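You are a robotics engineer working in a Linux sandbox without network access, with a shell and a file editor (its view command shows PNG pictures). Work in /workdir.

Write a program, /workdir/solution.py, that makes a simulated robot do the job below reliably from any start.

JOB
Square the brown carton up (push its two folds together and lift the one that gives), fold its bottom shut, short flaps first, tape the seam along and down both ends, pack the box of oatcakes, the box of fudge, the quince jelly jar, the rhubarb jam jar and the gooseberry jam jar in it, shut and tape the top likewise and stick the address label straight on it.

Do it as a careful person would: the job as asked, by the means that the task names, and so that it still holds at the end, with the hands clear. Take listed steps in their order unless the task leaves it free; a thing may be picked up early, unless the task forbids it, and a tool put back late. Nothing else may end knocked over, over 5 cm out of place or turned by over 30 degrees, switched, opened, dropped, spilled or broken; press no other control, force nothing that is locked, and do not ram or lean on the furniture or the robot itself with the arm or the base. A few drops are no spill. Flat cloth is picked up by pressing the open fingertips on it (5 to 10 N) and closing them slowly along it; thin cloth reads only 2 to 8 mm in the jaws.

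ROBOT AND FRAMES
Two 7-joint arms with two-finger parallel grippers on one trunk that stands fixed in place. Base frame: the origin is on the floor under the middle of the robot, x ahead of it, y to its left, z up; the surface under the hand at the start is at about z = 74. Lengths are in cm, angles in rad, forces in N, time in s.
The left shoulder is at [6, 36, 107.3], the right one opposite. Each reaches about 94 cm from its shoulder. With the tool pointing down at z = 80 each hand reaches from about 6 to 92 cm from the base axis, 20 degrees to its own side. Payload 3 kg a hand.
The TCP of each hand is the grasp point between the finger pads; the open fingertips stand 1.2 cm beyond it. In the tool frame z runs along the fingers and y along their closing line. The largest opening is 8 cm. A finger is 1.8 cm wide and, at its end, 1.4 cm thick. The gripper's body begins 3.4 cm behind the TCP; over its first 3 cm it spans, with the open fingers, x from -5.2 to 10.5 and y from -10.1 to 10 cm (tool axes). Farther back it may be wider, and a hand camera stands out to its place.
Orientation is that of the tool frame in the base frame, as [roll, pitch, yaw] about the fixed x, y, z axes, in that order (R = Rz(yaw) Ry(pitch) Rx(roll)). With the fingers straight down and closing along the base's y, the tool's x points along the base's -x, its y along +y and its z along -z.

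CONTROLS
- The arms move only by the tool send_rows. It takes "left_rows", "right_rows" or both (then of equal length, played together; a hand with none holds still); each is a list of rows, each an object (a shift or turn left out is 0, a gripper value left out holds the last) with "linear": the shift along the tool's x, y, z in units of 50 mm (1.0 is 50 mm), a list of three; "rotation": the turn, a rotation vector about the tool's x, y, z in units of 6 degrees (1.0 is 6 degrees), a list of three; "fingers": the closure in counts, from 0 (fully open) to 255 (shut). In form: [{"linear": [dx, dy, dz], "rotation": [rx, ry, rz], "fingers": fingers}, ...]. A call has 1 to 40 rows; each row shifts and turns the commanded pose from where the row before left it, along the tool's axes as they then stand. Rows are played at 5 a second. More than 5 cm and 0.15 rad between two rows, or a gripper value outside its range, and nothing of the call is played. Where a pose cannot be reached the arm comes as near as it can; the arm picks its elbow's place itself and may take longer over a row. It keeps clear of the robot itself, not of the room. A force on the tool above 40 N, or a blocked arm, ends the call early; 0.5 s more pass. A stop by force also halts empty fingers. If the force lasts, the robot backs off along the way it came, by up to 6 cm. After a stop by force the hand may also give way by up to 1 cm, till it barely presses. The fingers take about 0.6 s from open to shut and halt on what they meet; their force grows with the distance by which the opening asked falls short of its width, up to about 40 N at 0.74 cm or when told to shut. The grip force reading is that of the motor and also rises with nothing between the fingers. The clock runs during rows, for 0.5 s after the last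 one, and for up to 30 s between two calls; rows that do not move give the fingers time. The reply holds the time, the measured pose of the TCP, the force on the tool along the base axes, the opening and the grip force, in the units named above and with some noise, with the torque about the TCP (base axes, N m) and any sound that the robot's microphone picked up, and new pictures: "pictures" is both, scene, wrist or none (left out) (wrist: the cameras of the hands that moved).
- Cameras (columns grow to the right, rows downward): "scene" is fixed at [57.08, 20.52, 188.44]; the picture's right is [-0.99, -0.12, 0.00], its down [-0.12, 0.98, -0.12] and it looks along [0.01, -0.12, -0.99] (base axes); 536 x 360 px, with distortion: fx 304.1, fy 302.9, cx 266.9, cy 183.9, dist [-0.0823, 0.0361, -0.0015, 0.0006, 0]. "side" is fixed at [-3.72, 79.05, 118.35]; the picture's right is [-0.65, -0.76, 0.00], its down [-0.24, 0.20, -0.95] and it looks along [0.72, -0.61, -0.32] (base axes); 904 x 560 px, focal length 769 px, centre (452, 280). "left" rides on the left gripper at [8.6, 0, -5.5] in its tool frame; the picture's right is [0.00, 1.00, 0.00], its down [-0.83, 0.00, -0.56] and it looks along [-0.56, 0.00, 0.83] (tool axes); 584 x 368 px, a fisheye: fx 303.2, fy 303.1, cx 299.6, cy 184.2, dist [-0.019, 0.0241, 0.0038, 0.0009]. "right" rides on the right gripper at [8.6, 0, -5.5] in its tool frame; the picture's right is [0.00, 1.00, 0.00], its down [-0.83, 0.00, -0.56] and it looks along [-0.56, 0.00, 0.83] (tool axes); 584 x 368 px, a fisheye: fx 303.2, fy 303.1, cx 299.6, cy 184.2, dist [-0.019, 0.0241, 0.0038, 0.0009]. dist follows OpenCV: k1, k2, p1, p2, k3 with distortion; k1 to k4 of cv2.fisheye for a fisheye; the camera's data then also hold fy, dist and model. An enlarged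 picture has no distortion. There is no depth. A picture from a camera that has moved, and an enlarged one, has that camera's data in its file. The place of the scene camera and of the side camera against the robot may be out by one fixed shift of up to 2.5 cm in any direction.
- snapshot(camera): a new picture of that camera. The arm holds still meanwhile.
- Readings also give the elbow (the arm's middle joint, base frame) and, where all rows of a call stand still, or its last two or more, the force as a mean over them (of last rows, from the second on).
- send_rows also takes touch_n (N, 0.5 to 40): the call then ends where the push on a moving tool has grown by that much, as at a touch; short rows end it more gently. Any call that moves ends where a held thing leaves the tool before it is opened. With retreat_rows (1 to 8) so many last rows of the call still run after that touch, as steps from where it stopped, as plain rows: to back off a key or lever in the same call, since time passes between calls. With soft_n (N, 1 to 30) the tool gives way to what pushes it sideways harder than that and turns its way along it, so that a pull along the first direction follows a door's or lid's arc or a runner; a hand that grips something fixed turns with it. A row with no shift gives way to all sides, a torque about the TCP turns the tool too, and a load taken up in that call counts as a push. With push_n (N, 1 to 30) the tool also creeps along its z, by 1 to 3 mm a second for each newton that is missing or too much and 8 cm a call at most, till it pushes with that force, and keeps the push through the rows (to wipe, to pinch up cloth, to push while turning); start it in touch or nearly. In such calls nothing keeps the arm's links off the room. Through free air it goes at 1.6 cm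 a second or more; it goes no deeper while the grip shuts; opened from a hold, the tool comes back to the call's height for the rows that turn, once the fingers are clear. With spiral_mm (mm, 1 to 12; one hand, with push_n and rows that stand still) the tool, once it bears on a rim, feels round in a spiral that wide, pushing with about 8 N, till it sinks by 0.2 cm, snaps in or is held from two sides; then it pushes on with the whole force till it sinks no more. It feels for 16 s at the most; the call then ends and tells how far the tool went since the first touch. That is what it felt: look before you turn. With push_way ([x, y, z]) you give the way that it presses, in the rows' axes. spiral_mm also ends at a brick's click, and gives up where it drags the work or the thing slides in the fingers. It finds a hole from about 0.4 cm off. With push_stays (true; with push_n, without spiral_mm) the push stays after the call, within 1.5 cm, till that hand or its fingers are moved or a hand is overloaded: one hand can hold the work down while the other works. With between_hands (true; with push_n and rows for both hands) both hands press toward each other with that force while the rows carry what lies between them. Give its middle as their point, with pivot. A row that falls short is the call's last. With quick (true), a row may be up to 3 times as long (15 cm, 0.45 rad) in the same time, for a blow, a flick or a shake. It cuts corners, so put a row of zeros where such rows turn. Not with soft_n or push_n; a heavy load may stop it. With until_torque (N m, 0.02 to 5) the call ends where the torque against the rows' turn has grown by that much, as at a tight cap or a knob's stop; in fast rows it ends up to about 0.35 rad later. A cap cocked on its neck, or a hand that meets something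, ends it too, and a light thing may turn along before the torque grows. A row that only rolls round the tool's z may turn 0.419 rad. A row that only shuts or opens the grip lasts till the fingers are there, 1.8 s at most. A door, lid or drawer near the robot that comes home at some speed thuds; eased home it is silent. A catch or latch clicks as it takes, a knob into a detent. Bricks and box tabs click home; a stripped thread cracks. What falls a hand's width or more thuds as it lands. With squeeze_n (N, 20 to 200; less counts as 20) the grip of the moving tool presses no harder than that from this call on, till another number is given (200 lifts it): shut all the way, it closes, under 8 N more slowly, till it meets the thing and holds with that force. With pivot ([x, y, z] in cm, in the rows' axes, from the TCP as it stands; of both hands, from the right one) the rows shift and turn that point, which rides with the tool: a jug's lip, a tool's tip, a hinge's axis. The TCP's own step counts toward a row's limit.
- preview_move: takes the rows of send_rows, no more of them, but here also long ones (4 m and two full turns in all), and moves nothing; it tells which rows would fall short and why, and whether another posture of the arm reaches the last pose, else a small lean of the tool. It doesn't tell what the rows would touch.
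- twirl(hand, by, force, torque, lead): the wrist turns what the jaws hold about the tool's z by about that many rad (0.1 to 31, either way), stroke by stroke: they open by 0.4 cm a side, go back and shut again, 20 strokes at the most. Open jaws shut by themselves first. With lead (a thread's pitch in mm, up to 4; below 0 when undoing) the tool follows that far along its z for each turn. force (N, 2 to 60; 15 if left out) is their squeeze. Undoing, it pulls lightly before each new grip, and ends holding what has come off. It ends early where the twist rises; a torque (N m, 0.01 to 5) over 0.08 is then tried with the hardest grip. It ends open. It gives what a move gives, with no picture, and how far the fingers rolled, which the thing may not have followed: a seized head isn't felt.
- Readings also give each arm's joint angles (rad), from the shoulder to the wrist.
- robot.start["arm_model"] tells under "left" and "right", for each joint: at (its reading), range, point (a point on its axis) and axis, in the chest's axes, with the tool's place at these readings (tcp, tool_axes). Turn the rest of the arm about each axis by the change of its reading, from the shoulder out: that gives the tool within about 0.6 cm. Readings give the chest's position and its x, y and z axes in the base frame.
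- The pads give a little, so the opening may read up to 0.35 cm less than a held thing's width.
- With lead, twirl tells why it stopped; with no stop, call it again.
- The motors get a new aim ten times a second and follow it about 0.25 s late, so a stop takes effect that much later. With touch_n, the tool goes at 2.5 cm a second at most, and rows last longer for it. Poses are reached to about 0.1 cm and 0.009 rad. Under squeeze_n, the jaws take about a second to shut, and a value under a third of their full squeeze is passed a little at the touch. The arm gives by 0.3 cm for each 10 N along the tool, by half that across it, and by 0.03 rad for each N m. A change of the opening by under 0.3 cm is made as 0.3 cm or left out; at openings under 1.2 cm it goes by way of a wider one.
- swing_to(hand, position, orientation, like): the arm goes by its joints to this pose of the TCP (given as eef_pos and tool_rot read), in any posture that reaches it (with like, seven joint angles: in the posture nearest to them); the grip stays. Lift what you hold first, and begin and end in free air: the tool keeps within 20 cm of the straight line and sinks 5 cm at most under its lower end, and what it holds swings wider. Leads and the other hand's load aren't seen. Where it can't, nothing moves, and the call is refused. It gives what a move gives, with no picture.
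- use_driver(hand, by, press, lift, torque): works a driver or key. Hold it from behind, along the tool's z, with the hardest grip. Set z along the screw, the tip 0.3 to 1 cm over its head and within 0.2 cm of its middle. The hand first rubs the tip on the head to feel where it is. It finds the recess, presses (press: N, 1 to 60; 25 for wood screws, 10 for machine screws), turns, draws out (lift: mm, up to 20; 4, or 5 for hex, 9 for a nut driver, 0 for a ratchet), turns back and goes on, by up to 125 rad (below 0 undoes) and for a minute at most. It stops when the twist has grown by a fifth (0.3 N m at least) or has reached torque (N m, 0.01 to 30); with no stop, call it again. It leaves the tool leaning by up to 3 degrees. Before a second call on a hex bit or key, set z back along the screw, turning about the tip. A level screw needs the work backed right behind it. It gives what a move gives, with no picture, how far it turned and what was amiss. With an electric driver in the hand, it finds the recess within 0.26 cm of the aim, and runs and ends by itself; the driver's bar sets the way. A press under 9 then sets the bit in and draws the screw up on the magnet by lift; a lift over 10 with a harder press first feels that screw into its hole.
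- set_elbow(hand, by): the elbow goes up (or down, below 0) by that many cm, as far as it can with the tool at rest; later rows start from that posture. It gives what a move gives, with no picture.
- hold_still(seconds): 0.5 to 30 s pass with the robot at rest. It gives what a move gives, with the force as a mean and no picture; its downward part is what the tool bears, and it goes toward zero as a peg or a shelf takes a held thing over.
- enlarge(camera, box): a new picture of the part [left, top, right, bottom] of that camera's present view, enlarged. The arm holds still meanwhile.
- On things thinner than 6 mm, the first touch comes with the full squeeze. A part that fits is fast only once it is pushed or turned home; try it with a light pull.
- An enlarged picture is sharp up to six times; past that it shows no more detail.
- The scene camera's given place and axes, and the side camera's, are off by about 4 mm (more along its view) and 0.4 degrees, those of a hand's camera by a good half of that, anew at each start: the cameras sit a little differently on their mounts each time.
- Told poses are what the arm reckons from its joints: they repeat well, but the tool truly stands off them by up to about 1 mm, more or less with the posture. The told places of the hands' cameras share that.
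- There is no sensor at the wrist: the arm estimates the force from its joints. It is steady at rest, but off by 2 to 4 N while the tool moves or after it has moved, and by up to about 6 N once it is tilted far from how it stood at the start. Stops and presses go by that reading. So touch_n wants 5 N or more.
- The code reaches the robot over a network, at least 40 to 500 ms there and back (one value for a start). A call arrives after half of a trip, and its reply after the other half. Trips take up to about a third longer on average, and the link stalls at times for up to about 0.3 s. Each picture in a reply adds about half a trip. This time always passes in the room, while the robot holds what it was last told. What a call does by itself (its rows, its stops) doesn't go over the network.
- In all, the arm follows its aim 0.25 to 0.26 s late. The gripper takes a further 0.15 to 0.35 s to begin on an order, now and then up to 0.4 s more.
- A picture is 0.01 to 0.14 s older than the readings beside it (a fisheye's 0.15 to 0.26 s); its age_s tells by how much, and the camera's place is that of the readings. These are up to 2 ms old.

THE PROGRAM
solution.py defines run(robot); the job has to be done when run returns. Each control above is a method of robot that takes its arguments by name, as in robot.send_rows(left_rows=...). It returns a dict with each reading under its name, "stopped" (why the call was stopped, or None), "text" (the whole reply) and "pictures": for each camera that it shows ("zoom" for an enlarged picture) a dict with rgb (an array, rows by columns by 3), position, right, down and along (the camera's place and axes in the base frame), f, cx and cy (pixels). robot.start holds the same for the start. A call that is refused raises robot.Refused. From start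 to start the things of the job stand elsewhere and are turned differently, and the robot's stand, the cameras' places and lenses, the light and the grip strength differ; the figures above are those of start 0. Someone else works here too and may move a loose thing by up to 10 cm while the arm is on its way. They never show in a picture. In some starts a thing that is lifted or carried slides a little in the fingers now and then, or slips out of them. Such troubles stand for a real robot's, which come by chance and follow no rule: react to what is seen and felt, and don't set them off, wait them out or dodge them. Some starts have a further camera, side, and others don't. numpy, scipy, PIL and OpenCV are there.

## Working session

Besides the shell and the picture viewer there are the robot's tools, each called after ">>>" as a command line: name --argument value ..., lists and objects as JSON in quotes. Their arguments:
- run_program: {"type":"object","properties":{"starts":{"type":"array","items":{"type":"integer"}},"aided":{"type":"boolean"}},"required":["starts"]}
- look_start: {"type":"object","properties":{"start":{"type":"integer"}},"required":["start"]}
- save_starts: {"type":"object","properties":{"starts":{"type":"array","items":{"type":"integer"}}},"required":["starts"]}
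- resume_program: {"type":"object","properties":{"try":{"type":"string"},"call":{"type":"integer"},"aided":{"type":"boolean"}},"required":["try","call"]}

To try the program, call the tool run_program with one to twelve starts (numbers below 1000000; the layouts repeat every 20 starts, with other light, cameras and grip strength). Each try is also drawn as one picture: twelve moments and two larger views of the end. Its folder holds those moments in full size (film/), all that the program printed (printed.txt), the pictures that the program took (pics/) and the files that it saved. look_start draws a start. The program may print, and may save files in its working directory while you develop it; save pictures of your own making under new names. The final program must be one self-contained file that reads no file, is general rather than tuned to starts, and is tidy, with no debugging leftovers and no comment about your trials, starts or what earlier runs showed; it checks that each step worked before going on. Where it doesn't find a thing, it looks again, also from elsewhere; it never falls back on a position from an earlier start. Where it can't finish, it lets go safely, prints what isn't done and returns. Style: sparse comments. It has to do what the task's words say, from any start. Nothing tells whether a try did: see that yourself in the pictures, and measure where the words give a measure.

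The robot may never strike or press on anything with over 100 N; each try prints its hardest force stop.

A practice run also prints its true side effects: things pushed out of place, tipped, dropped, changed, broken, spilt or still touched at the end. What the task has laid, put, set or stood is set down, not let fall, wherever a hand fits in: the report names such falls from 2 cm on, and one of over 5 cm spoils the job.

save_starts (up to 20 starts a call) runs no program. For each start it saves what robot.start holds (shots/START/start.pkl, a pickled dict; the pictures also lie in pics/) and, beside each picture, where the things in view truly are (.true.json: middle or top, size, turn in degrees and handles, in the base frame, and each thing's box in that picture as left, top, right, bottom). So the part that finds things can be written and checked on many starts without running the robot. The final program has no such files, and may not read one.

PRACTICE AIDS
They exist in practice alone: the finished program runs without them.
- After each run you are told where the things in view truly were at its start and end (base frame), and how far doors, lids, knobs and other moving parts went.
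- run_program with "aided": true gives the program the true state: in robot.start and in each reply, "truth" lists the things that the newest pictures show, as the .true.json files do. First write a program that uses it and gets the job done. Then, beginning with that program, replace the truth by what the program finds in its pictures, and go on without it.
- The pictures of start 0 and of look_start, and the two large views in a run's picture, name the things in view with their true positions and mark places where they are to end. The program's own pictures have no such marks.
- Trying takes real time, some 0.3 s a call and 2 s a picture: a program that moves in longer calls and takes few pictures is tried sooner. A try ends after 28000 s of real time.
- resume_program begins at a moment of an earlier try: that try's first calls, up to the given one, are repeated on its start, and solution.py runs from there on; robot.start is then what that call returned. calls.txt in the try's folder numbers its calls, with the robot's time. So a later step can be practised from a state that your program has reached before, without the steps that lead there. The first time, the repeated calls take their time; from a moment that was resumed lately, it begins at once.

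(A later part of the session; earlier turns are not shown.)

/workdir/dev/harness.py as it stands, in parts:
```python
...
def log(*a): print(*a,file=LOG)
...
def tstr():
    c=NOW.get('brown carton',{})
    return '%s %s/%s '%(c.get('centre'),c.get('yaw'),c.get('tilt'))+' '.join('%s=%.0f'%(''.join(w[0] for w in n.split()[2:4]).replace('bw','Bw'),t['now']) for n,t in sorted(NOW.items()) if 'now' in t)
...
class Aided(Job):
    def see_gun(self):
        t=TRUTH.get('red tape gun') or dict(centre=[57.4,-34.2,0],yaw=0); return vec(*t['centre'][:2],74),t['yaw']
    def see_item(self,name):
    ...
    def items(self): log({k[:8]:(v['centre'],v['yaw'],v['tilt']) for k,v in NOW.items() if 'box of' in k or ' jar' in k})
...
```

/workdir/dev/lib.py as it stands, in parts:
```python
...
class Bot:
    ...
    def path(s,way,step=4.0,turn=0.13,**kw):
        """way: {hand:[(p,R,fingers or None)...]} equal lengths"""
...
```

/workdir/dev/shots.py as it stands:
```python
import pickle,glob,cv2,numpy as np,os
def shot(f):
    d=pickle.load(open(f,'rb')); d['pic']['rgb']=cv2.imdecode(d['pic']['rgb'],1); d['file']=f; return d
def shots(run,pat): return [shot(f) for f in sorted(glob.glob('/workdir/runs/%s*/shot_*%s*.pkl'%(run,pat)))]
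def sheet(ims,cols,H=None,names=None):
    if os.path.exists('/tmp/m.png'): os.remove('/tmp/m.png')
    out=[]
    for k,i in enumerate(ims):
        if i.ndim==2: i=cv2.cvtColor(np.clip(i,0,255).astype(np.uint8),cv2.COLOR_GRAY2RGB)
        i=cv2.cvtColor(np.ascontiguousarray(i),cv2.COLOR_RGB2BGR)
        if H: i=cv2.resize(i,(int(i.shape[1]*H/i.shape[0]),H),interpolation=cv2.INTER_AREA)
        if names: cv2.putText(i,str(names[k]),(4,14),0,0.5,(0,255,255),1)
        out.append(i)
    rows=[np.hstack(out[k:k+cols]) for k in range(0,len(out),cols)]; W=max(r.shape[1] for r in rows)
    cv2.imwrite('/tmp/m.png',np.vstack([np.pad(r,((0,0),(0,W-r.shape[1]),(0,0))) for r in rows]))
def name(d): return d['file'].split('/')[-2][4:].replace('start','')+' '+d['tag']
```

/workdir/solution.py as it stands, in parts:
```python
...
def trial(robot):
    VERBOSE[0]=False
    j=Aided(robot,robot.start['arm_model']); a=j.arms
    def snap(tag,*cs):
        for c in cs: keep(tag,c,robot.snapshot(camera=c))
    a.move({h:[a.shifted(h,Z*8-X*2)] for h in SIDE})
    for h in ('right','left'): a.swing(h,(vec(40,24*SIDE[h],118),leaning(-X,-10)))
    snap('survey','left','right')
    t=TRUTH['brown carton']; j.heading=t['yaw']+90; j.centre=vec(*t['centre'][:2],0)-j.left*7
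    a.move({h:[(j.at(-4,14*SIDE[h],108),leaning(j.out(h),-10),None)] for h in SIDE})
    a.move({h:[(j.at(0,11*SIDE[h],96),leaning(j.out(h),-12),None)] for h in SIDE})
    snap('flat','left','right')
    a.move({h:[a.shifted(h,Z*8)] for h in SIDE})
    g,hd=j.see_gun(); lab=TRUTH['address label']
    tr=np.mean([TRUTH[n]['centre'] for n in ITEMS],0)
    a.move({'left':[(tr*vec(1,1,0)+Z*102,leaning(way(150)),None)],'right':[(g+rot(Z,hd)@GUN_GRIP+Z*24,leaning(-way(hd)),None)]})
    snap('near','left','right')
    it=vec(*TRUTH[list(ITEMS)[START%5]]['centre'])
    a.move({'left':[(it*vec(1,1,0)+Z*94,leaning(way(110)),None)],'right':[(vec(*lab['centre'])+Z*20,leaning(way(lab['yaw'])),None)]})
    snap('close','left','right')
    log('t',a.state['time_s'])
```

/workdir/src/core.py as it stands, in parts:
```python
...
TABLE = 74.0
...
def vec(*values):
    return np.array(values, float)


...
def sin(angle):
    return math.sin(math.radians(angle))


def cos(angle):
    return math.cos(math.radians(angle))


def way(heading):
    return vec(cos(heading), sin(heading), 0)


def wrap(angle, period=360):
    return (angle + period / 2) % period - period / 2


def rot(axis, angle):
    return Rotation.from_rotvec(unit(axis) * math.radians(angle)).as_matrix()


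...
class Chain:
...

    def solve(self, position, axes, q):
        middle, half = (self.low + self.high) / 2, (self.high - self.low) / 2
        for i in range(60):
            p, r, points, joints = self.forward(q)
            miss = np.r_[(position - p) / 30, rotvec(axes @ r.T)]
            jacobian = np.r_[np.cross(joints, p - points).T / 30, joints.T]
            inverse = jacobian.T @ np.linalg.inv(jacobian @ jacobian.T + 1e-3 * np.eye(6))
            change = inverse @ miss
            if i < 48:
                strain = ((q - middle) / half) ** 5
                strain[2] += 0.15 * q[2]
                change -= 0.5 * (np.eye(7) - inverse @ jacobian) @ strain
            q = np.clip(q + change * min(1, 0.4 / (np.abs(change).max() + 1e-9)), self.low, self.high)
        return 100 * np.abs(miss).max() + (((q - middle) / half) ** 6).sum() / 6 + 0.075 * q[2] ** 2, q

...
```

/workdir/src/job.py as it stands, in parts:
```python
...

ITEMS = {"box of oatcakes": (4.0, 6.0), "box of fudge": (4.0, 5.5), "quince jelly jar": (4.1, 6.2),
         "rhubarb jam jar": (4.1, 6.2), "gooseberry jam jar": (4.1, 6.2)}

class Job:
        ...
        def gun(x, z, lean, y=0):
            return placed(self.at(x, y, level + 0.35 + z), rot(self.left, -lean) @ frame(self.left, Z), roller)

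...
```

View /tmp/m.png

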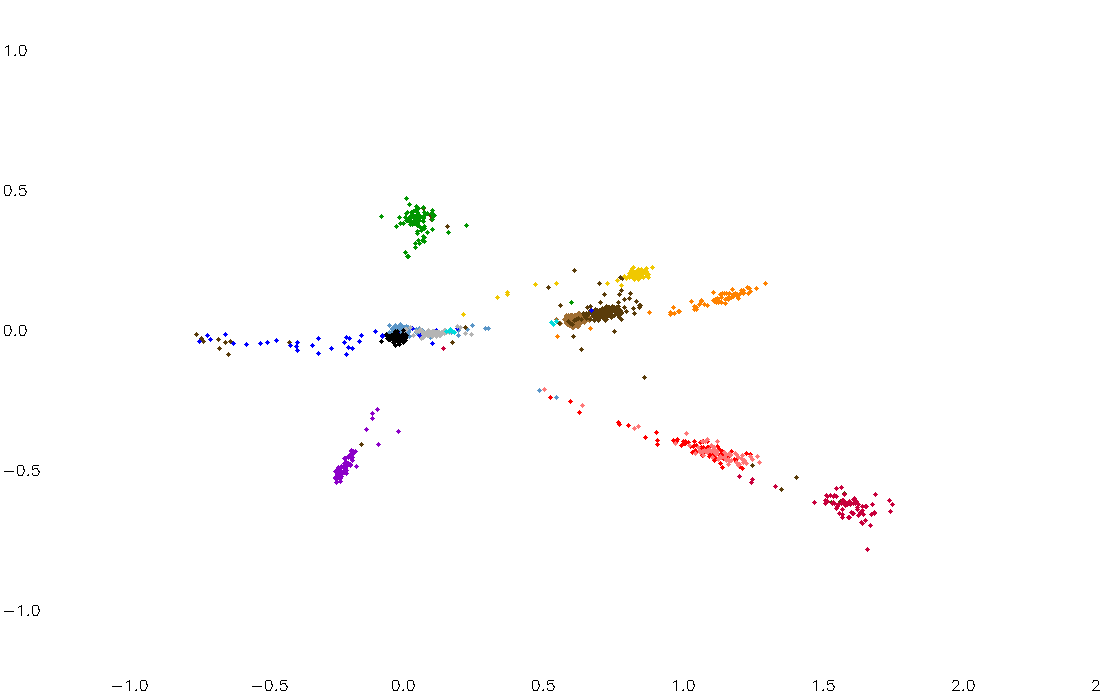

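```bash
cd /workdir; cat > src/sight.py <<'E'
# The table as a map with cells of half a centimetre.
CELL = 0.5
MAP = np.stack(np.meshgrid(np.arange(15, 110, CELL), np.arange(-85, 85, CELL), [0.0], indexing="ij"), -1)[:, :, 0]


def ramp(value, start, end):
    return np.clip((value - start) / (end - start), 0, 1)


def blur(image, sigma):
    return cv2.GaussianBlur(image.astype(np.float32), (0, 0), sigma)


class View:
    """A hand camera's picture without distortion, its colours taken relative to the table's."""
    LENS = np.array([[290.0, 0, 400], [0, 290.0, 230], [0, 0, 1]])

    def __init__(self, picture, cast=(0.0, 0.0), fingers=False):
        self.eye = vec(*picture["position"])
        self.axes = np.array([picture[k] for k in ("right", "down", "along")], float)
        lens = np.array([[picture["f"], 0, picture["cx"]], [0, picture.get("fy", picture["f"]), picture["cy"]], [0, 0, 1]])
        model = cv2.fisheye if picture.get("model") == "fisheye" else cv2
        maps = model.initUndistortRectifyMap(lens, vec(*picture.get("dist", [0] * 4)), np.eye(3), self.LENS,
                                             (800, 430 if fingers else 315), cv2.CV_32FC1)
        rgb = picture["rgb"].astype(np.float32)
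        self.known = cv2.remap(np.ones(rgb.shape[:2], np.float32), *maps, cv2.INTER_LINEAR) > 0.99
        r, g, b = np.log(cv2.remap(blur(rgb, 0.7), *maps, cv2.INTER_LINEAR, borderMode=cv2.BORDER_REPLICATE) + 6).transpose(2, 0, 1)
        self.warm, self.green, self.light = r - b - cast[0], g - (r + b) / 2 - cast[1], (r + g + b) / 3

    def project(self, points):
        seen = (points - self.eye) @ (self.LENS @ self.axes).T
        return np.clip(seen[..., :2] / np.maximum(seen[..., 2:], 1e-3), -3000, 3000)

    def ground(self, layer, height):
        """The layer as it would lie on the map at that height; NaN where it is not seen."""
        at = self.project(MAP + Z * height).astype(np.float32)
        layer = np.where(self.known, blur(layer, 1), np.nan).astype(np.float32)
        return cv2.remap(layer, at[..., 0], at[..., 1], cv2.INTER_NEAREST, borderValue=np.nan)

    def outline(self, solids):
        """Mask of the convex solids and the part of the picture that it covers."""
        at = self.project(solids)
        size = self.known.shape[::-1]
        low = np.clip(at.min((0, 1)) - 8, 0, np.subtract(size, 1)).astype(int)
        high = np.clip(at.max((0, 1)) + 9, low + 1, size).astype(int)
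        mask = np.zeros((high - low)[::-1], np.uint8)
        for corners in ((at - low) * 16).astype(np.int32):
            cv2.fillConvexPoly(mask, cv2.convexHull(corners), 1, cv2.LINE_8, 4)
        return mask, (slice(low[1], high[1]), slice(low[0], high[0]))

    # How much each pixel looks like a material, from 0 to 1.

    def hue(self, angle, spread, least, full):
        warm = self.warm - 0.15
        off = np.abs(wrap(np.degrees(np.arctan2(self.green, warm)) - angle))
        return ramp(off, spread * 1.3, spread * 0.7) * ramp(np.hypot(warm, self.green), least, full)

    def table(self):
        return ramp(np.hypot(self.warm, self.green * 2), 0.12, 0.06)

    def card(self):
        return ramp(self.warm, 0.12, 0.5) * ramp(np.abs(self.green - 0.07 * self.warm), 0.13, 0.06)

    def red(self):
        return self.hue(-24, 12, 0.2, 0.7)

    def gold(self):
        return self.hue(19, 7.5, 0.1, 0.3)

    def leaf(self):
        return self.hue(105, 30, 0.1, 0.3)

    def purple(self):
        return self.hue(-123, 30, 0.15, 0.4)

    def blue(self):
        return self.hue(182, 20, 0.3, 0.55)

    def paper(self):
        light = cv2.morphologyEx(self.light, cv2.MORPH_CLOSE, np.ones((7, 7)))
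        brightest = cv2.dilate(blur(light, 2), np.ones((41, 41)))
        return ramp(light - brightest, -0.55, -0.15) * ramp(np.hypot(self.warm - 0.15, self.green), 0.4, 0.25)


def overlay(views, colour, height):
    """The mean of what the views show at each cell of the map."""
    layers = np.array([v.ground(colour(v), height) for v in views])
    return np.nansum(layers, 0) / np.maximum(np.isfinite(layers).sum(0), 1)


def table_cast(picture):
    """The table is the bluest large surface in front of the robot."""
    view = View(picture)
    area = (MAP[..., 0] > 45) & (MAP[..., 0] < 72) & (np.abs(MAP[..., 1]) < 55)
    colours = np.array([view.ground(layer, TABLE)[area] for layer in (view.warm, view.green)]).T
    colours = colours[np.isfinite(colours[:, 0])]
    low, high = np.percentile(colours[:, 0], [8, 28])
    return np.median(colours[(colours[:, 0] >= low) & (colours[:, 0] <= high)], 0)


def table_edge(views):
    share = overlay(views, View.table, TABLE)[:, np.abs(MAP[0, :, 1]) < 50].mean(1)
    rise = [share[i:i + 6].mean() - share[max(i - 6, 0):i].mean() - 0.5 * share[:i].mean() for i in range(1, 100)]
    return MAP[1 + int(np.argmax(rise)), 0, 0]


# Shapes are arrays of convex solids, each given by its corners.

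def block(low, high):
    return np.array([[(x, y, z) for x in (low[0], high[0]) for y in (low[1], high[1]) for z in (low[2], high[2])]], float)


def drum(radius, bottom, top, x=0.0, y=0.0):
    return np.array([[vec(x, y, z) + way(a) * radius for a in range(0, 360, 20) for z in (bottom, top)]])


def join(*shapes):
    most = max(s.shape[1] for s in shapes)
    return np.concatenate([s[:, np.arange(most) % s.shape[1]] for s in shapes])


def posed(shape, x, y, heading, z=0.0):
    c, s = cos(heading), sin(heading)
    return shape @ np.array([[c, s, 0], [-s, c, 0], [0, 0, 1]]) + (x, y, z)


def carton_shape(corner, upper, lower):
    """The standing carton about its middle; upper and lower are the angles of the flaps: far, left, near, right."""
    slant = way(corner) * 7
    corners = [X * 10 - slant, X * 10 + slant, slant - X * 10, -slant - X * 10]
    plates = []
    for i in range(4):
        a, b = corners[i], corners[(i + 1) % 4]
        run = (b - a) / (20 if i % 2 else 14)
        out = vec(run[1], -run[0], 0)
        plates.append((a - Z * 4.8, b - a, Z * 9.6, out * 0.35))
        for up, angle in ((Z, upper[i]), (-Z, lower[i])):
            plates.append((a + run * 0.25 + up * (4.8 if i % 2 else 4.45), b - a - run * 0.5,
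                           (up * cos(angle) - out * sin(angle)) * 7, (out * cos(angle) + up * sin(angle)) * 0.35))
    return np.c_[np.ones(8), block((0, 0, 0), (1, 1, 1))[0]] @ np.array(plates)


STRAIGHT, CLOSED = (0,) * 4, (90,) * 4


def lying_shape(corner):
    """The open carton on its long wall, its openings along x."""
    return carton_shape(corner, STRAIGHT, STRAIGHT) @ np.array([-Y, Z, -X]) + Z * (TABLE + 0.35 + 7 * sin(corner))


class Fit:
    """The values for which a shape's outline best matches a colour in the views."""

    def __init__(self, views, colour, shape, guesses, steps, scales=(0, 5, 2)):
        self.views, self.shape = views, shape
        self.colours = [colour(v).astype(np.float32) for v in views]
        self.values = None
        for scale in scales:
            if scale:
                layers = [self.contrast(v, c, scale) for v, c in zip(views, self.colours)]
            else:
                layers = [(c - 0.2 - 0.8 * v.table() * (1 - c)) * v.known for v, c in zip(views, self.colours)]
            if self.values is None:
                self.values = vec(*max(guesses, key=lambda guess: self.score(layers, guess)))
            self.climb(layers, vec(*steps) * (0.25 + scale / 8 if scale else 1), 4 if scale == scales[-1] else 2)
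        self.measure()

    @staticmethod
    def contrast(view, colour, scale):
        weight = view.known.astype(np.float32)
        return (colour - blur(colour * weight, scale) / np.maximum(blur(weight, scale), 1e-3)) * weight

    def score(self, layers, values):
        solids = self.shape(*values)
        outlines = [view.outline(solids) for view in self.views]
        return sum(float((layer[part] * mask).sum()) for layer, (mask, part) in zip(layers, outlines))

    def climb(self, layers, steps, halvings):
        best = self.score(layers, self.values)
        for _ in range(halvings):
            for _ in range(12):
                before = best
                for change in np.r_[np.diag(steps), -np.diag(steps)]:
                    score = self.score(layers, self.values + change)
                    if score > best:
                        best, self.values = score, self.values + change
                if best == before:
                    break
            steps = steps / 2

    def measure(self):
        """Shares of the colour within and around the outline, and of bare table within it."""
        sums = np.zeros(5)
        for view, colour in zip(self.views, self.colours):
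            mask, part = view.outline(self.shape(*self.values))
            inner = cv2.erode(mask, np.ones((3, 3))) * view.known[part]
            rim = (cv2.dilate(mask, np.ones((15, 15))) - cv2.dilate(mask, np.ones((5, 5)))) * view.known[part]
            sums += [inner.sum(), rim.sum(), (colour[part] * inner).sum(), (colour[part] * rim).sum(), (view.table()[part] * inner).sum()]
        self.pixels = sums[0]
        self.inside, self.around, self.bare = sums[2:] / np.maximum(sums[[0, 1, 0]], 1)


def peak(layer, size, allowed=True):
    """Where a patch of that size holds the most."""
    mean = cv2.blur(layer.astype(np.float32), (int(size / CELL) | 1,) * 2)
    return MAP[np.unravel_index(np.argmax(blur(mean, 1) - 9 * ~np.broadcast_to(allowed, mean.shape)), mean.shape)][:2]


def within(point, reach):
    return np.linalg.norm(MAP[..., :2] - point[:2], axis=-1) < reach


def find_flat(views, allowed):
    x, y = peak(overlay(views, lambda v: v.card() * ramp(v.warm, 0.74, 0.66), TABLE + 0.8), 22, allowed)
    flat = lying_shape(2)
    return Fit(views, View.card, lambda *pose: posed(flat, *pose),
               [(x, y + dy, a) for dy in (-6, -3, 0, 3, 6) for a in range(-40, 41, 10)], (1.5, 1.5, 5))


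# The tape gun about the middle of its roll: the red hub and handle.
GUN = join(drum(3.7, 5.1, 5.4), block((-19, -3.65, 1.15), (-5.8, -1.55, 4.65)))


def find_gun(views, allowed):
    x, y = peak(overlay(views, View.red, TABLE + 5.3), 6.5, allowed)
    return Fit(views, View.red, lambda *pose: posed(GUN, *pose, TABLE), [(x, y, a) for a in range(-180, 180, 6)], (0.8, 0.8, 3))


LABEL, LABEL_HEIGHT = block((-5.7, -3.8, 0), (5.7, 3.8, 0)), 81.5


def find_label(views, allowed):
    light = overlay(views, lambda v: v.light, LABEL_HEIGHT)
    standing_out = ramp(light - cv2.morphologyEx(light, cv2.MORPH_OPEN, np.ones((21, 21))), 0.2, 0.9)
    x, y = peak(standing_out * overlay(views, View.paper, LABEL_HEIGHT), 8, allowed)
    return Fit(views, View.paper, lambda *pose: posed(LABEL, *pose, LABEL_HEIGHT),
               [(x + dx, y, a) for dx in (-2, -1, 0, 1, 2) for a in range(-45, 46, 9)], (0.8, 0.8, 4), (10, 5, 2))


class Item:
    def __init__(self, name, colour, height, length=None):
        self.name, self.colour, self.height, self.length = name, colour, height, length
        self.shape = block((-length / 2, -2, 0), (length / 2, 2, height)) if length else drum(2.05, height - 0.8, height)

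    def find(self, views, allowed, floor=74.4):
        x, y = peak(overlay(views, self.colour, floor + self.height - 0.5), 6 if self.length else 3.5, allowed)
        if self.length:
            guesses = [(x + dx, y + dy, a) for dx in (-1.5, 0, 1.5) for dy in (-1.5, 0, 1.5) for a in range(0, 180, 12)]
            return Fit(views, self.colour, lambda *pose: posed(self.shape, *pose, floor), guesses, (0.6, 0.6, 5), (8, 4, 2))
        return Fit(views, self.colour, lambda x, y: posed(self.shape, x, y, 0, floor), [(x, y)], (0.6, 0.6), (6, 2))


ITEMS = [Item("box of oatcakes", View.blue, 6.0, 10.0), Item("box of fudge", View.purple, 5.5, 7.5),
         Item("quince jelly jar", View.gold, 6.2), Item("rhubarb jam jar", View.red, 6.2),
         Item("gooseberry jam jar", View.leaf, 6.2)]
E
cat > dev/vis.py <<'E'
import sys,time; sys.path.insert(0,'/workdir/dev')
from shots import *
exec(open('/workdir/src/core.py').read()); exec(open('/workdir/src/sight.py').read())
np.set_printoptions(precision=2,suppress=True,linewidth=190)
def rgb_of(pic,v):
    K=np.array([[pic['f'],0,pic['cx']],[0,pic['fy'],pic['cy']],[0,0,1]])
    return cv2.remap(pic['rgb'],*cv2.fisheye.initUndistortRectifyMap(K,np.array(pic['dist']),np.eye(3),v.LENS,v.known.shape[::-1],cv2.CV_32FC1),cv2.INTER_LINEAR)
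def draw(im,v,solids,col=(0,255,0)):
    m,part=v.outline(solids); e=(cv2.dilate(m,np.ones((3,3)))-m)>0; im[part][e]=col; return im
def bystart(run,pat=''):
    D={}
    for s in shots(run,pat): D.setdefault(int(name(s).split()[0]),[]).append(s)
    return D
E
cat > /tmp/v.py <<'E'
exec(open('/workdir/dev/vis.py').read())
ims=[];R={}
def rec(k,*v): R.setdefault(k,[]).append(np.r_[v])
for st,S in bystart('054').items():
    T=S[-1]['all']; cast={s['cam']:table_cast(s['pic']) for s in S[:2]}; t0=time.time()
    V={(s['tag'],s['cam']):View(s['pic'],cast[s['cam']]) for s in S}; sv=[V['survey','left'],V['survey','right']]
    E=table_edge(sv); on=MAP[...,0]>E+2
    c=T['brown carton']; tc=np.r_[vec(*c['centre'])[:2]+way(c['yaw'])[:2]*7,c['yaw']+90]
    q=lambda f:(f.inside,f.around,f.bare)
    f=find_flat(sv,on); rec('flat survey',*(f.values-tc),*q(f))
    f=find_flat([V['flat','left'],V['flat','right']],on); rec('flat',*(f.values-tc),*q(f))
    g=T['red tape gun']; tg=np.r_[(vec(*g['centre'])+rot(Z,g['yaw'])@vec(3.7,1,0))[:2],g['yaw']]
    f=find_gun(sv[1:],on&(MAP[...,1]<0)); rec('gun survey',*(f.values-tg),*q(f))
    f=find_gun([V['near','right']],within(tg,12)); rec('gun',*(f.values-tg),*q(f))
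    l=T['address label']; tl=np.r_[l['centre'][:2],l['yaw']+90]
    f=find_label(sv[1:],on&(MAP[...,1]<-20)); rec('label survey',*(f.values-tl),*q(f))
    f=find_label([V['close','right']],within(tl,12)); rec('label',*(f.values-tl),*q(f))
    for k,it in enumerate(ITEMS):
        t=T[it.name]; ti=np.r_[t['centre'][:2],t['yaw']+(90 if 'fudge' in it.name else 0)]
        for tag in ('survey','near')+(('close',) if k==st%5 else ()):
            f=it.find([V[tag,'left']],on&(MAP[...,1]>10) if tag=='survey' else within(ti,12))
            rec(it.name[:8]+' '+tag.replace('close','near'),*(f.values[:2]-ti[:2]),wrap(f.values[2]-ti[2],180) if it.length else 0,*q(f),f.pixels/1000)
    print(st,'E',E,'centre-E %.1f'%(tc[0]-E),'t %.1f'%(time.time()-t0))
for k,v in R.items():
    v=np.array(v); print('%16s'%k,'med',np.median(v,0),'|err| sorted',np.sort(np.hypot(v[:,0],v[:,1]))[-6:],'yaw',np.sort(abs(v[:,2]))[-3:])
E
python3 /tmp/v.py
```

```text
20 E 42.5 centre-E 21.5 t 0.6
21 E 27.5 centre-E 18.3 t 0.6
22 E 37.0 centre-E 14.4 t 0.6
23 E 47.5 centre-E 15.9 t 0.6
24 E 47.0 centre-E 15.7 t 0.6
27 E 42.0 centre-E 13.7 t 0.6
31 E 32.5 centre-E 18.8 t 0.6
33 E 43.0 centre-E 16.1 t 0.6
34 E 27.0 centre-E 18.4 t 0.6
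35 E 32.0 centre-E 13.7 t 0.6
38 E 47.0 centre-E 18.7 t 0.6
39 E 27.0 centre-E 15.5 t 0.6
     flat survey med [-0.06 -0.22  0.03  0.99  0.03  0.  ] |err| sorted [0.34 0.4  0.42 0.45 0.48 0.51] yaw [0.62 0.88 1.06]
            flat med [0.05 0.   0.06 0.99 0.03 0.  ] |err| sorted [0.21 0.27 0.29 0.29 0.37 0.51] yaw [0.69 0.69 1.12]
      gun survey med [-0.02 -0.08  1.03  0.93  0.    0.  ] |err| sorted [0.46 0.53 0.65 0.69 0.82 9.35] yaw [  1.69   2.25 173.25]
             gun med [-0.05 -0.09  0.84  0.96  0.    0.  ] |err| sorted [0.25 0.25 0.34 0.35 0.45 0.6 ] yaw [1.12 1.12 1.5 ]
    label survey med [ 0.12 -0.1   0.12  0.93  0.07  0.22] |err| sorted [ 0.41  0.45  0.51  0.54  0.56 14.  ] yaw [0.75 1.   2.75]
           label med [0.12 0.05 0.   0.89 0.   0.07] |err| sorted [0.28 0.36 0.38 0.45 0.49 0.65] yaw [0.5  0.5  0.75]
 box of o survey med [-0.67 -0.65 -1.59  0.4   0.    0.1   1.78] |err| sorted [ 1.45  1.49  2.13  3.26 36.94 40.69] yaw [ 3.88 10.   42.  ]
   box of o near med [ 0.04 -0.02 -0.06  0.45  0.    0.06  4.83] |err| sorted [1.24 1.26 1.27 1.68 1.87 4.63] yaw [ 2.5   7.81 21.62]
 box of f survey med [-0.27 -0.22  0.16  0.47  0.    0.    1.39] |err| sorted [1.16 1.25 2.53 2.81 3.21 4.84] yaw [25.38 41.   82.75]
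   box of f near med [ 0.1  -0.09  0.31  0.5   0.    0.    3.83] |err| sorted [0.45 0.55 0.66 1.39 1.47 1.7 ] yaw [1.69 2.62 3.  ]
 quince j survey med [-9.64 15.26  0.    1.    0.44  0.    0.52] |err| sorted [27.33 27.82 28.88 31.96 32.06 42.11] yaw [0. 0. 0.]
   quince j near med [-0.02 -0.02  0.    0.98  0.    0.    2.01] |err| sorted [0.34 0.34 0.35 0.35 0.39 9.89] yaw [0. 0. 0.]
 rhubarb  survey med [-0.68 -0.52  0.    0.99  0.04  0.    0.34] |err| sorted [ 0.86  0.9   0.93  0.98  1.45 15.12] yaw [0. 0. 0.]
   rhubarb  near med [-0.12  0.03  0.    0.99  0.07  0.    1.37] |err| sorted [0.31 0.34 0.37 0.49 0.61 0.68] yaw [0. 0. 0.]
 gooseber survey med [ 0.01 -0.39  0.    0.67  0.    0.    0.42] |err| sorted [ 0.83  0.88  0.98 37.34 40.13 52.71] yaw [0. 0. 0.]
   gooseber near med [ 0.26 -0.2   0.    0.8   0.    0.    1.5 ] |err| sorted [0.49 0.58 0.59 0.63 0.72 0.97] yaw [0. 0. 0.]
```

```bash
cd /workdir; cat > /tmp/v2.py <<'E'
exec(open('/workdir/dev/vis.py').read())
ims=[];names=[]
for st,S in bystart('054').items():
    if st not in (20,22,23,27,33,38): continue
    T=S[-1]['all']; cast={s['cam']:table_cast(s['pic']) for s in S[:2]}
    s=[s for s in S if s['tag']=='near' and s['cam']=='left'][0]; v=View(s['pic'],cast['left']); im=rgb_of(s['pic'],v)
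    cm=np.zeros_like(im,dtype=float)
    for it,col in zip(ITEMS,((0,100,255),(200,0,255),(255,220,0),(255,0,0),(0,255,0))):
        t=T[it.name]; f=it.find([v],within(vec(*t['centre']),12)); draw(im,v,f.shape(*f.values)); cm+=it.colour(v)[...,None]*col
    ims+=[im[:,150:650],np.clip(cm,0,255).astype(np.uint8)[:,150:650]]; names+=[st,'']
sheet(ims,4,None,names)
E
python3 /tmp/v2.py
```

```text
(no output)
```

View /tmp/m.png

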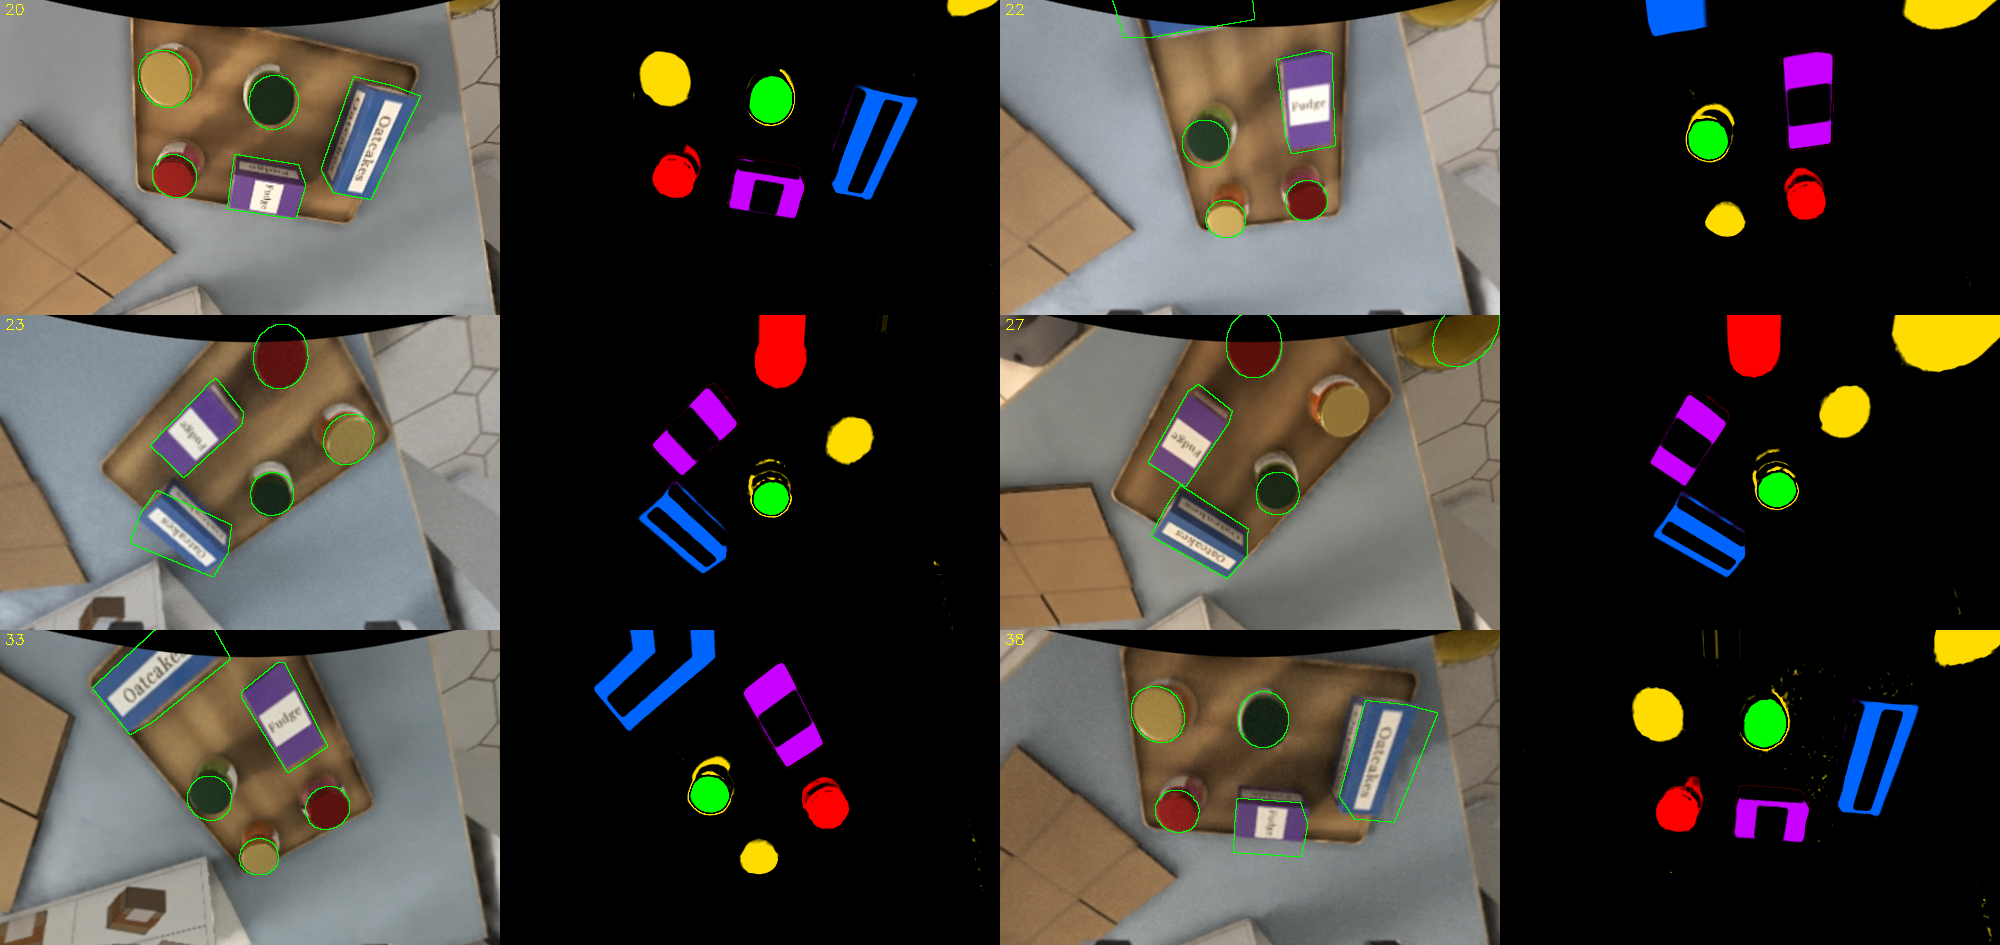

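```bash
cd /workdir; python3 - <<'E'
s=open('src/sight.py').read()
i=s.index('def peak(')
s=s[:i]+'''def within(point, reach):
    return np.linalg.norm(MAP[..., :2] - point[:2], axis=-1) < reach


def seek(layer, size, allowed, fit, good):
    """Try the fit where patches of that size stand out on the map; None if it is nowhere good."""
    patch, surround = (cv2.blur(layer.astype(np.float32), (int(s / CELL) | 1,) * 2) for s in (size, 2.2 * size))
    merit = np.where(allowed, blur(patch - 0.7 * surround, 1), 0)
    for _ in range(3):
        if merit.max() < 0.1:
            break
        spot = MAP[np.unravel_index(np.argmax(merit), merit.shape)]
        found = fit(*spot[:2])
        if good(found):
            return found
        merit[within(spot, size)] = 0
    return None


def find_flat(views, allowed):
    flat = lying_shape(2)

    def fit(x, y):
        guesses = [(x, y + dy, a) for dy in (-6, -3, 0, 3, 6) for a in range(-40, 41, 10)]
        return Fit(views, View.card, lambda *pose: posed(flat, *pose), guesses, (1.5, 1.5, 5))
    layer = overlay(views, lambda v: v.card() * ramp(v.warm, 0.76, 0.68), TABLE + 0.8)
    return seek(layer, 22, allowed, fit, lambda f: f.inside > 0.9 and f.around < 0.35)


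# The tape gun's red hub and handle, about the middle of the roll.
GUN = join(drum(3.7, 5.1, 5.4), block((-19, -3.75, 1.15), (-5.8, -1.65, 4.65)))


def find_gun(views, allowed):
    def fit(x, y):
        guesses = [(x, y, a) for a in range(-180, 180, 6)]
        return Fit(views, View.red, lambda *pose: posed(GUN, *pose, TABLE), guesses, (0.8, 0.8, 3))
    return seek(overlay(views, View.red, TABLE + 5.3), 6.5, allowed, fit, lambda f: f.inside > 0.8 and f.around < 0.15)


LABEL, LABEL_HEIGHT = block((-5.7, -3.8, 0), (5.7, 3.8, 0)), 81.5


def find_label(views, allowed):
    def fit(x, y):
        guesses = [(x + dx, y, a) for dx in (-2, -1, 0, 1, 2) for a in range(-45, 46, 9)]
        return Fit(views, View.paper, lambda *pose: posed(LABEL, *pose, LABEL_HEIGHT), guesses, (0.8, 0.8, 4), (10, 5, 2))
    light = overlay(views, lambda v: v.light, LABEL_HEIGHT)
    standing_out = ramp(light - cv2.morphologyEx(light, cv2.MORPH_OPEN, np.ones((21, 21))), 0.2, 0.9)
    layer = standing_out * overlay(views, View.paper, LABEL_HEIGHT)
    return seek(layer, 8, allowed, fit, lambda f: f.inside > 0.75 and f.around < 0.35)


class Item:
    """A box, known by the colour around its top, or a jar, known by its lid."""

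    def __init__(self, name, tint, height, length=None):
        self.name, self.tint, self.height, self.length = name, tint, height, length
        self.place, self.heading = None, 0.0

    def shape(self, grown=0.0):
        if self.length:
            return block((-self.length / 2 - grown, -2 - grown, self.height - 1.9), (self.length / 2 + grown, 2 + grown, self.height))
        return drum(2.05 + grown, self.height - 0.8, self.height)

    def colour(self, view):
        colour = cv2.morphologyEx(self.tint(view).astype(np.float32), cv2.MORPH_OPEN, np.ones((3, 3)))
        if self.length:
            size = int(min(1500 / (view.eye[2] - 80), 120)) | 1
            joined = cv2.morphologyEx(((colour > 0.5) & view.known).astype(np.uint8), cv2.MORPH_CLOSE, np.ones((size, size)))
            for contour in cv2.findContours(joined, cv2.RETR_EXTERNAL, cv2.CHAIN_APPROX_SIMPLE)[0]:
                cv2.fillConvexPoly(colour, cv2.convexHull(contour), 1.0)
        return colour

    def find(self, views, allowed, floor=74.4):
        def fit(x, y):
            turns = range(0, 180, 12) if self.length else [0]
            guesses = [(x + dx, y + dy, a, 0) for dx in (-1, 0, 1) for dy in (-1, 0, 1) for a in turns]
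            return Fit(views, self.colour, lambda x, y, heading, grown: posed(self.shape(grown), x, y, heading, floor),
                       guesses, (0.6, 0.6, 5 if self.length else 0, 0.1), (8, 4, 2))
        return seek(overlay(views, self.colour, floor + self.height - 0.5), 5 if self.length else 3.5, allowed, fit,
                    lambda f: f.inside > 0.75 and f.around < 0.3 and abs(f.values[3]) < 0.45)


def the_items():
    return [Item("box of oatcakes", View.blue, 6.0, 10.0), Item("box of fudge", View.purple, 5.5, 7.5),
            Item("quince jelly jar", View.gold, 6.2), Item("rhubarb jam jar", View.red, 6.2),
            Item("gooseberry jam jar", View.leaf, 6.2)]


def footprint(solids, margin=0.0):
    cells = np.zeros(MAP.shape[:2], np.uint8)
    for corners in ((solids[..., :2] - MAP[0, 0, :2]) / CELL * 16).astype(np.int32):
        cv2.fillConvexPoly(cells, cv2.convexHull(corners[:, ::-1].copy()), 1, cv2.LINE_8, 4)
    return distances(cells) <= margin


def distances(cells):
    return cv2.distanceTransform((cells == 0).astype(np.uint8), cv2.DIST_L2, cv2.DIST_MASK_PRECISE) * CELL


def lookup(layer, points):
    at = np.clip(np.round((points[..., :2] - MAP[0, 0, :2]) / CELL).astype(int), 0, np.subtract(MAP.shape[:2], 1))
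    return layer[at[..., 0], at[..., 1]]


def occupied(views, edge, carton):
    """Cells where no view shows the table or the flat carton, and those of them that show neither wood nor tape gun."""
    def shows(colour):
        return np.nan_to_num([v.ground(colour(v), TABLE) for v in views]).max(0) > 0.5

    def solid(cells):
        return cv2.morphologyEx(cells.astype(np.uint8), cv2.MORPH_OPEN, np.ones((4, 4)), anchor=(1, 1)) > 0
    taken = solid(~shows(View.table) & (MAP[..., 0] > edge + 1) & ~footprint(carton, 1.0))
    return taken, solid(taken & ~shows(lambda v: ramp(v.warm, 0.3, 0.4)))
'''
s=s.replace("np.ones((4, 4)), anchor=(1, 1))","np.ones((3, 3)))")
s=s.replace("for change in np.r_[np.diag(steps), -np.diag(steps)]:","for change in np.r_[np.diag(steps)[steps > 0], -np.diag(steps)[steps > 0]]:")
open('src/sight.py','w').write(s)
E
cat > /tmp/v.py <<'E'
exec(open('/workdir/dev/vis.py').read())
ims=[];R={};names=[]
def rec(k,f,t,*more):
    if f is None: print('  none',st,k); return
    R.setdefault(k,[]).append(np.r_[f.values[:2]-t[:2],wrap(f.values[2]-t[2],180),f.inside,f.around,f.values[3:]])
W={}
for st,S in bystart('054').items():
    T=S[-1]['all']; cast={s['cam']:table_cast(s['pic']) for s in S[:2]}; t0=time.time()
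    V={(s['tag'],s['cam']):View(s['pic'],cast[s['cam']],s['tag']=='survey') for s in S}; sv=[V['survey','left'],V['survey','right']]
    E=table_edge(sv); on=MAP[...,0]>E+2
    c=T['brown carton']; tc=np.r_[vec(*c['centre'])[:2]+way(c['yaw'])[:2]*7,c['yaw']+90]
    f=find_flat(sv,on); rec('flat survey',f,tc)
    a,b=occupied(sv,E,f.shape(*f.values)); ims.append((a*100+b*155+footprint(f.shape(*f.values))*50)[::-1,::-1]); names.append(st); W[st]=(E,a,b,T,f.values)
    g=T['red tape gun']; tg=np.r_[(vec(*g['centre'])+rot(Z,g['yaw'])@vec(3.7,1,0))[:2],g['yaw']]
    rec('gun survey',find_gun(sv[1:],on&(MAP[...,1]<0)),tg); rec('gun',find_gun([V['near','right']],within(tg,12)),tg)
    l=T['address label']; tl=np.r_[l['centre'][:2],l['yaw']+90]
    rec('label survey',find_label(sv[1:],on&(MAP[...,1]<-20)),tl); rec('label',find_label([V['close','right']],within(tl,12)),tl)
    for k,it in enumerate(the_items()):
        t=T[it.name]; ti=np.r_[t['centre'][:2],(t['yaw']+(90 if 'fudge' in it.name else 0)) if it.length else 0]
        for tag in ('survey','near')+(('close',) if k==st%5 else ()):
            v=V[tag,'left']; u=v.project(vec(*t['centre'])+Z*3)
            if tag!='survey' and not(75<u[1]<280): continue
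            rec(it.name[:8]+' '+tag.replace('close','near'),it.find([v],on&(MAP[...,1]>10) if tag=='survey' else within(ti,12)),ti)
for k,v in R.items():
    v=np.array(v); print('%16s'%k,'med',np.median(v,0),'|err|',np.sort(np.hypot(v[:,0],v[:,1]))[-5:],'yaw',np.sort(abs(v[:,2]))[-2:],'in',v[:,3].min().round(2),'ar',v[:,4].max().round(2))
sheet(ims,4,None,names); pickle.dump(W,open('/tmp/W.pkl','wb'))
E
python3 /tmp/v.py
```

```text
  none 20 gooseber survey
  none 21 gooseber survey
  none 22 gooseber survey
  none 23 quince j survey
  none 23 gooseber survey
  none 24 quince j survey
  none 24 rhubarb  survey
  none 24 gooseber survey
  none 27 gooseber survey
  none 31 gooseber survey
  none 33 gooseber survey
  none 38 gooseber survey
  none 39 gooseber survey
     flat survey med [-0.08 -0.24 -0.03  0.99  0.03] |err| [0.4  0.42 0.46 0.51 0.54] yaw [0.62 0.88] in 0.96 ar 0.08
      gun survey med [ 0.11 -0.18  0.    0.93  0.  ] |err| [0.49 0.5  0.59 0.6  0.73] yaw [1.5  1.69] in 0.88 ar 0.0
             gun med [-0.05 -0.04  0.28  0.96  0.  ] |err| [0.3  0.32 0.34 0.4  0.55] yaw [0.56 1.12] in 0.89 ar 0.0
    label survey med [ 0.07 -0.12  0.    0.93  0.07] |err| [0.41 0.54 0.55 0.56 0.9 ] yaw [0.75 0.75] in 0.9 ar 0.19
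           label med [0.05 0.1  0.   0.89 0.  ] |err| [0.38 0.4  0.45 0.49 0.51] yaw [0.25 0.5 ] in 0.85 ar 0.17
 box of o survey med [-0.19 -0.36 -0.44  0.96  0.   -0.09] |err| [0.5  0.57 0.58 2.25 2.48] yaw [2. 6.] in 0.79 ar 0.22
   box of o near med [0.04 0.3  0.06 0.94 0.09 0.05] |err| [0.81 1.12 1.24 1.3  1.42] yaw [ 8.   11.75] in 0.84 ar 0.3
 box of f survey med [-0.28 -0.2   0.72  1.    0.   -0.05] |err| [0.55 0.58 0.69 1.01 2.39] yaw [ 9.25 81.38] in 0.9 ar 0.25
   box of f near med [-0.04 -0.16  0.41  1.    0.   -0.09] |err| [0.36 0.44 0.44 0.46 0.52] yaw [2.12 2.25] in 0.97 ar 0.15
 quince j survey med [-0.15 -0.19  0.    0.99  0.   -0.12] |err| [0.38 0.4  0.5  0.69 0.75] yaw [0. 0.] in 0.97 ar 0.07
   quince j near med [ 0.04 -0.08  0.    1.    0.   -0.06] |err| [0.35 0.36 0.36 0.38 0.39] yaw [0. 0.] in 0.99 ar 0.01
 rhubarb  survey med [-0.6  -0.43  0.    0.99  0.05  0.02] |err| [0.88 0.91 0.93 0.98 1.48] yaw [0. 0.] in 0.93 ar 0.1
   rhubarb  near med [-0.13  0.14  0.    0.98  0.07  0.03] |err| [0.36 0.43 0.52 0.69 0.7 ] yaw [0. 0.] in 0.95 ar 0.16
   gooseber near med [ 0.   -0.05  0.    1.    0.   -0.29] |err| [0.36 0.36 0.42 0.47 0.56] yaw [0. 0.] in 1.0 ar 0.0
 gooseber survey med [-0.2  -0.14  0.    1.    0.   -0.43] |err| [0.11 0.56] yaw [0. 0.] in 1.0 ar 0.0
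```

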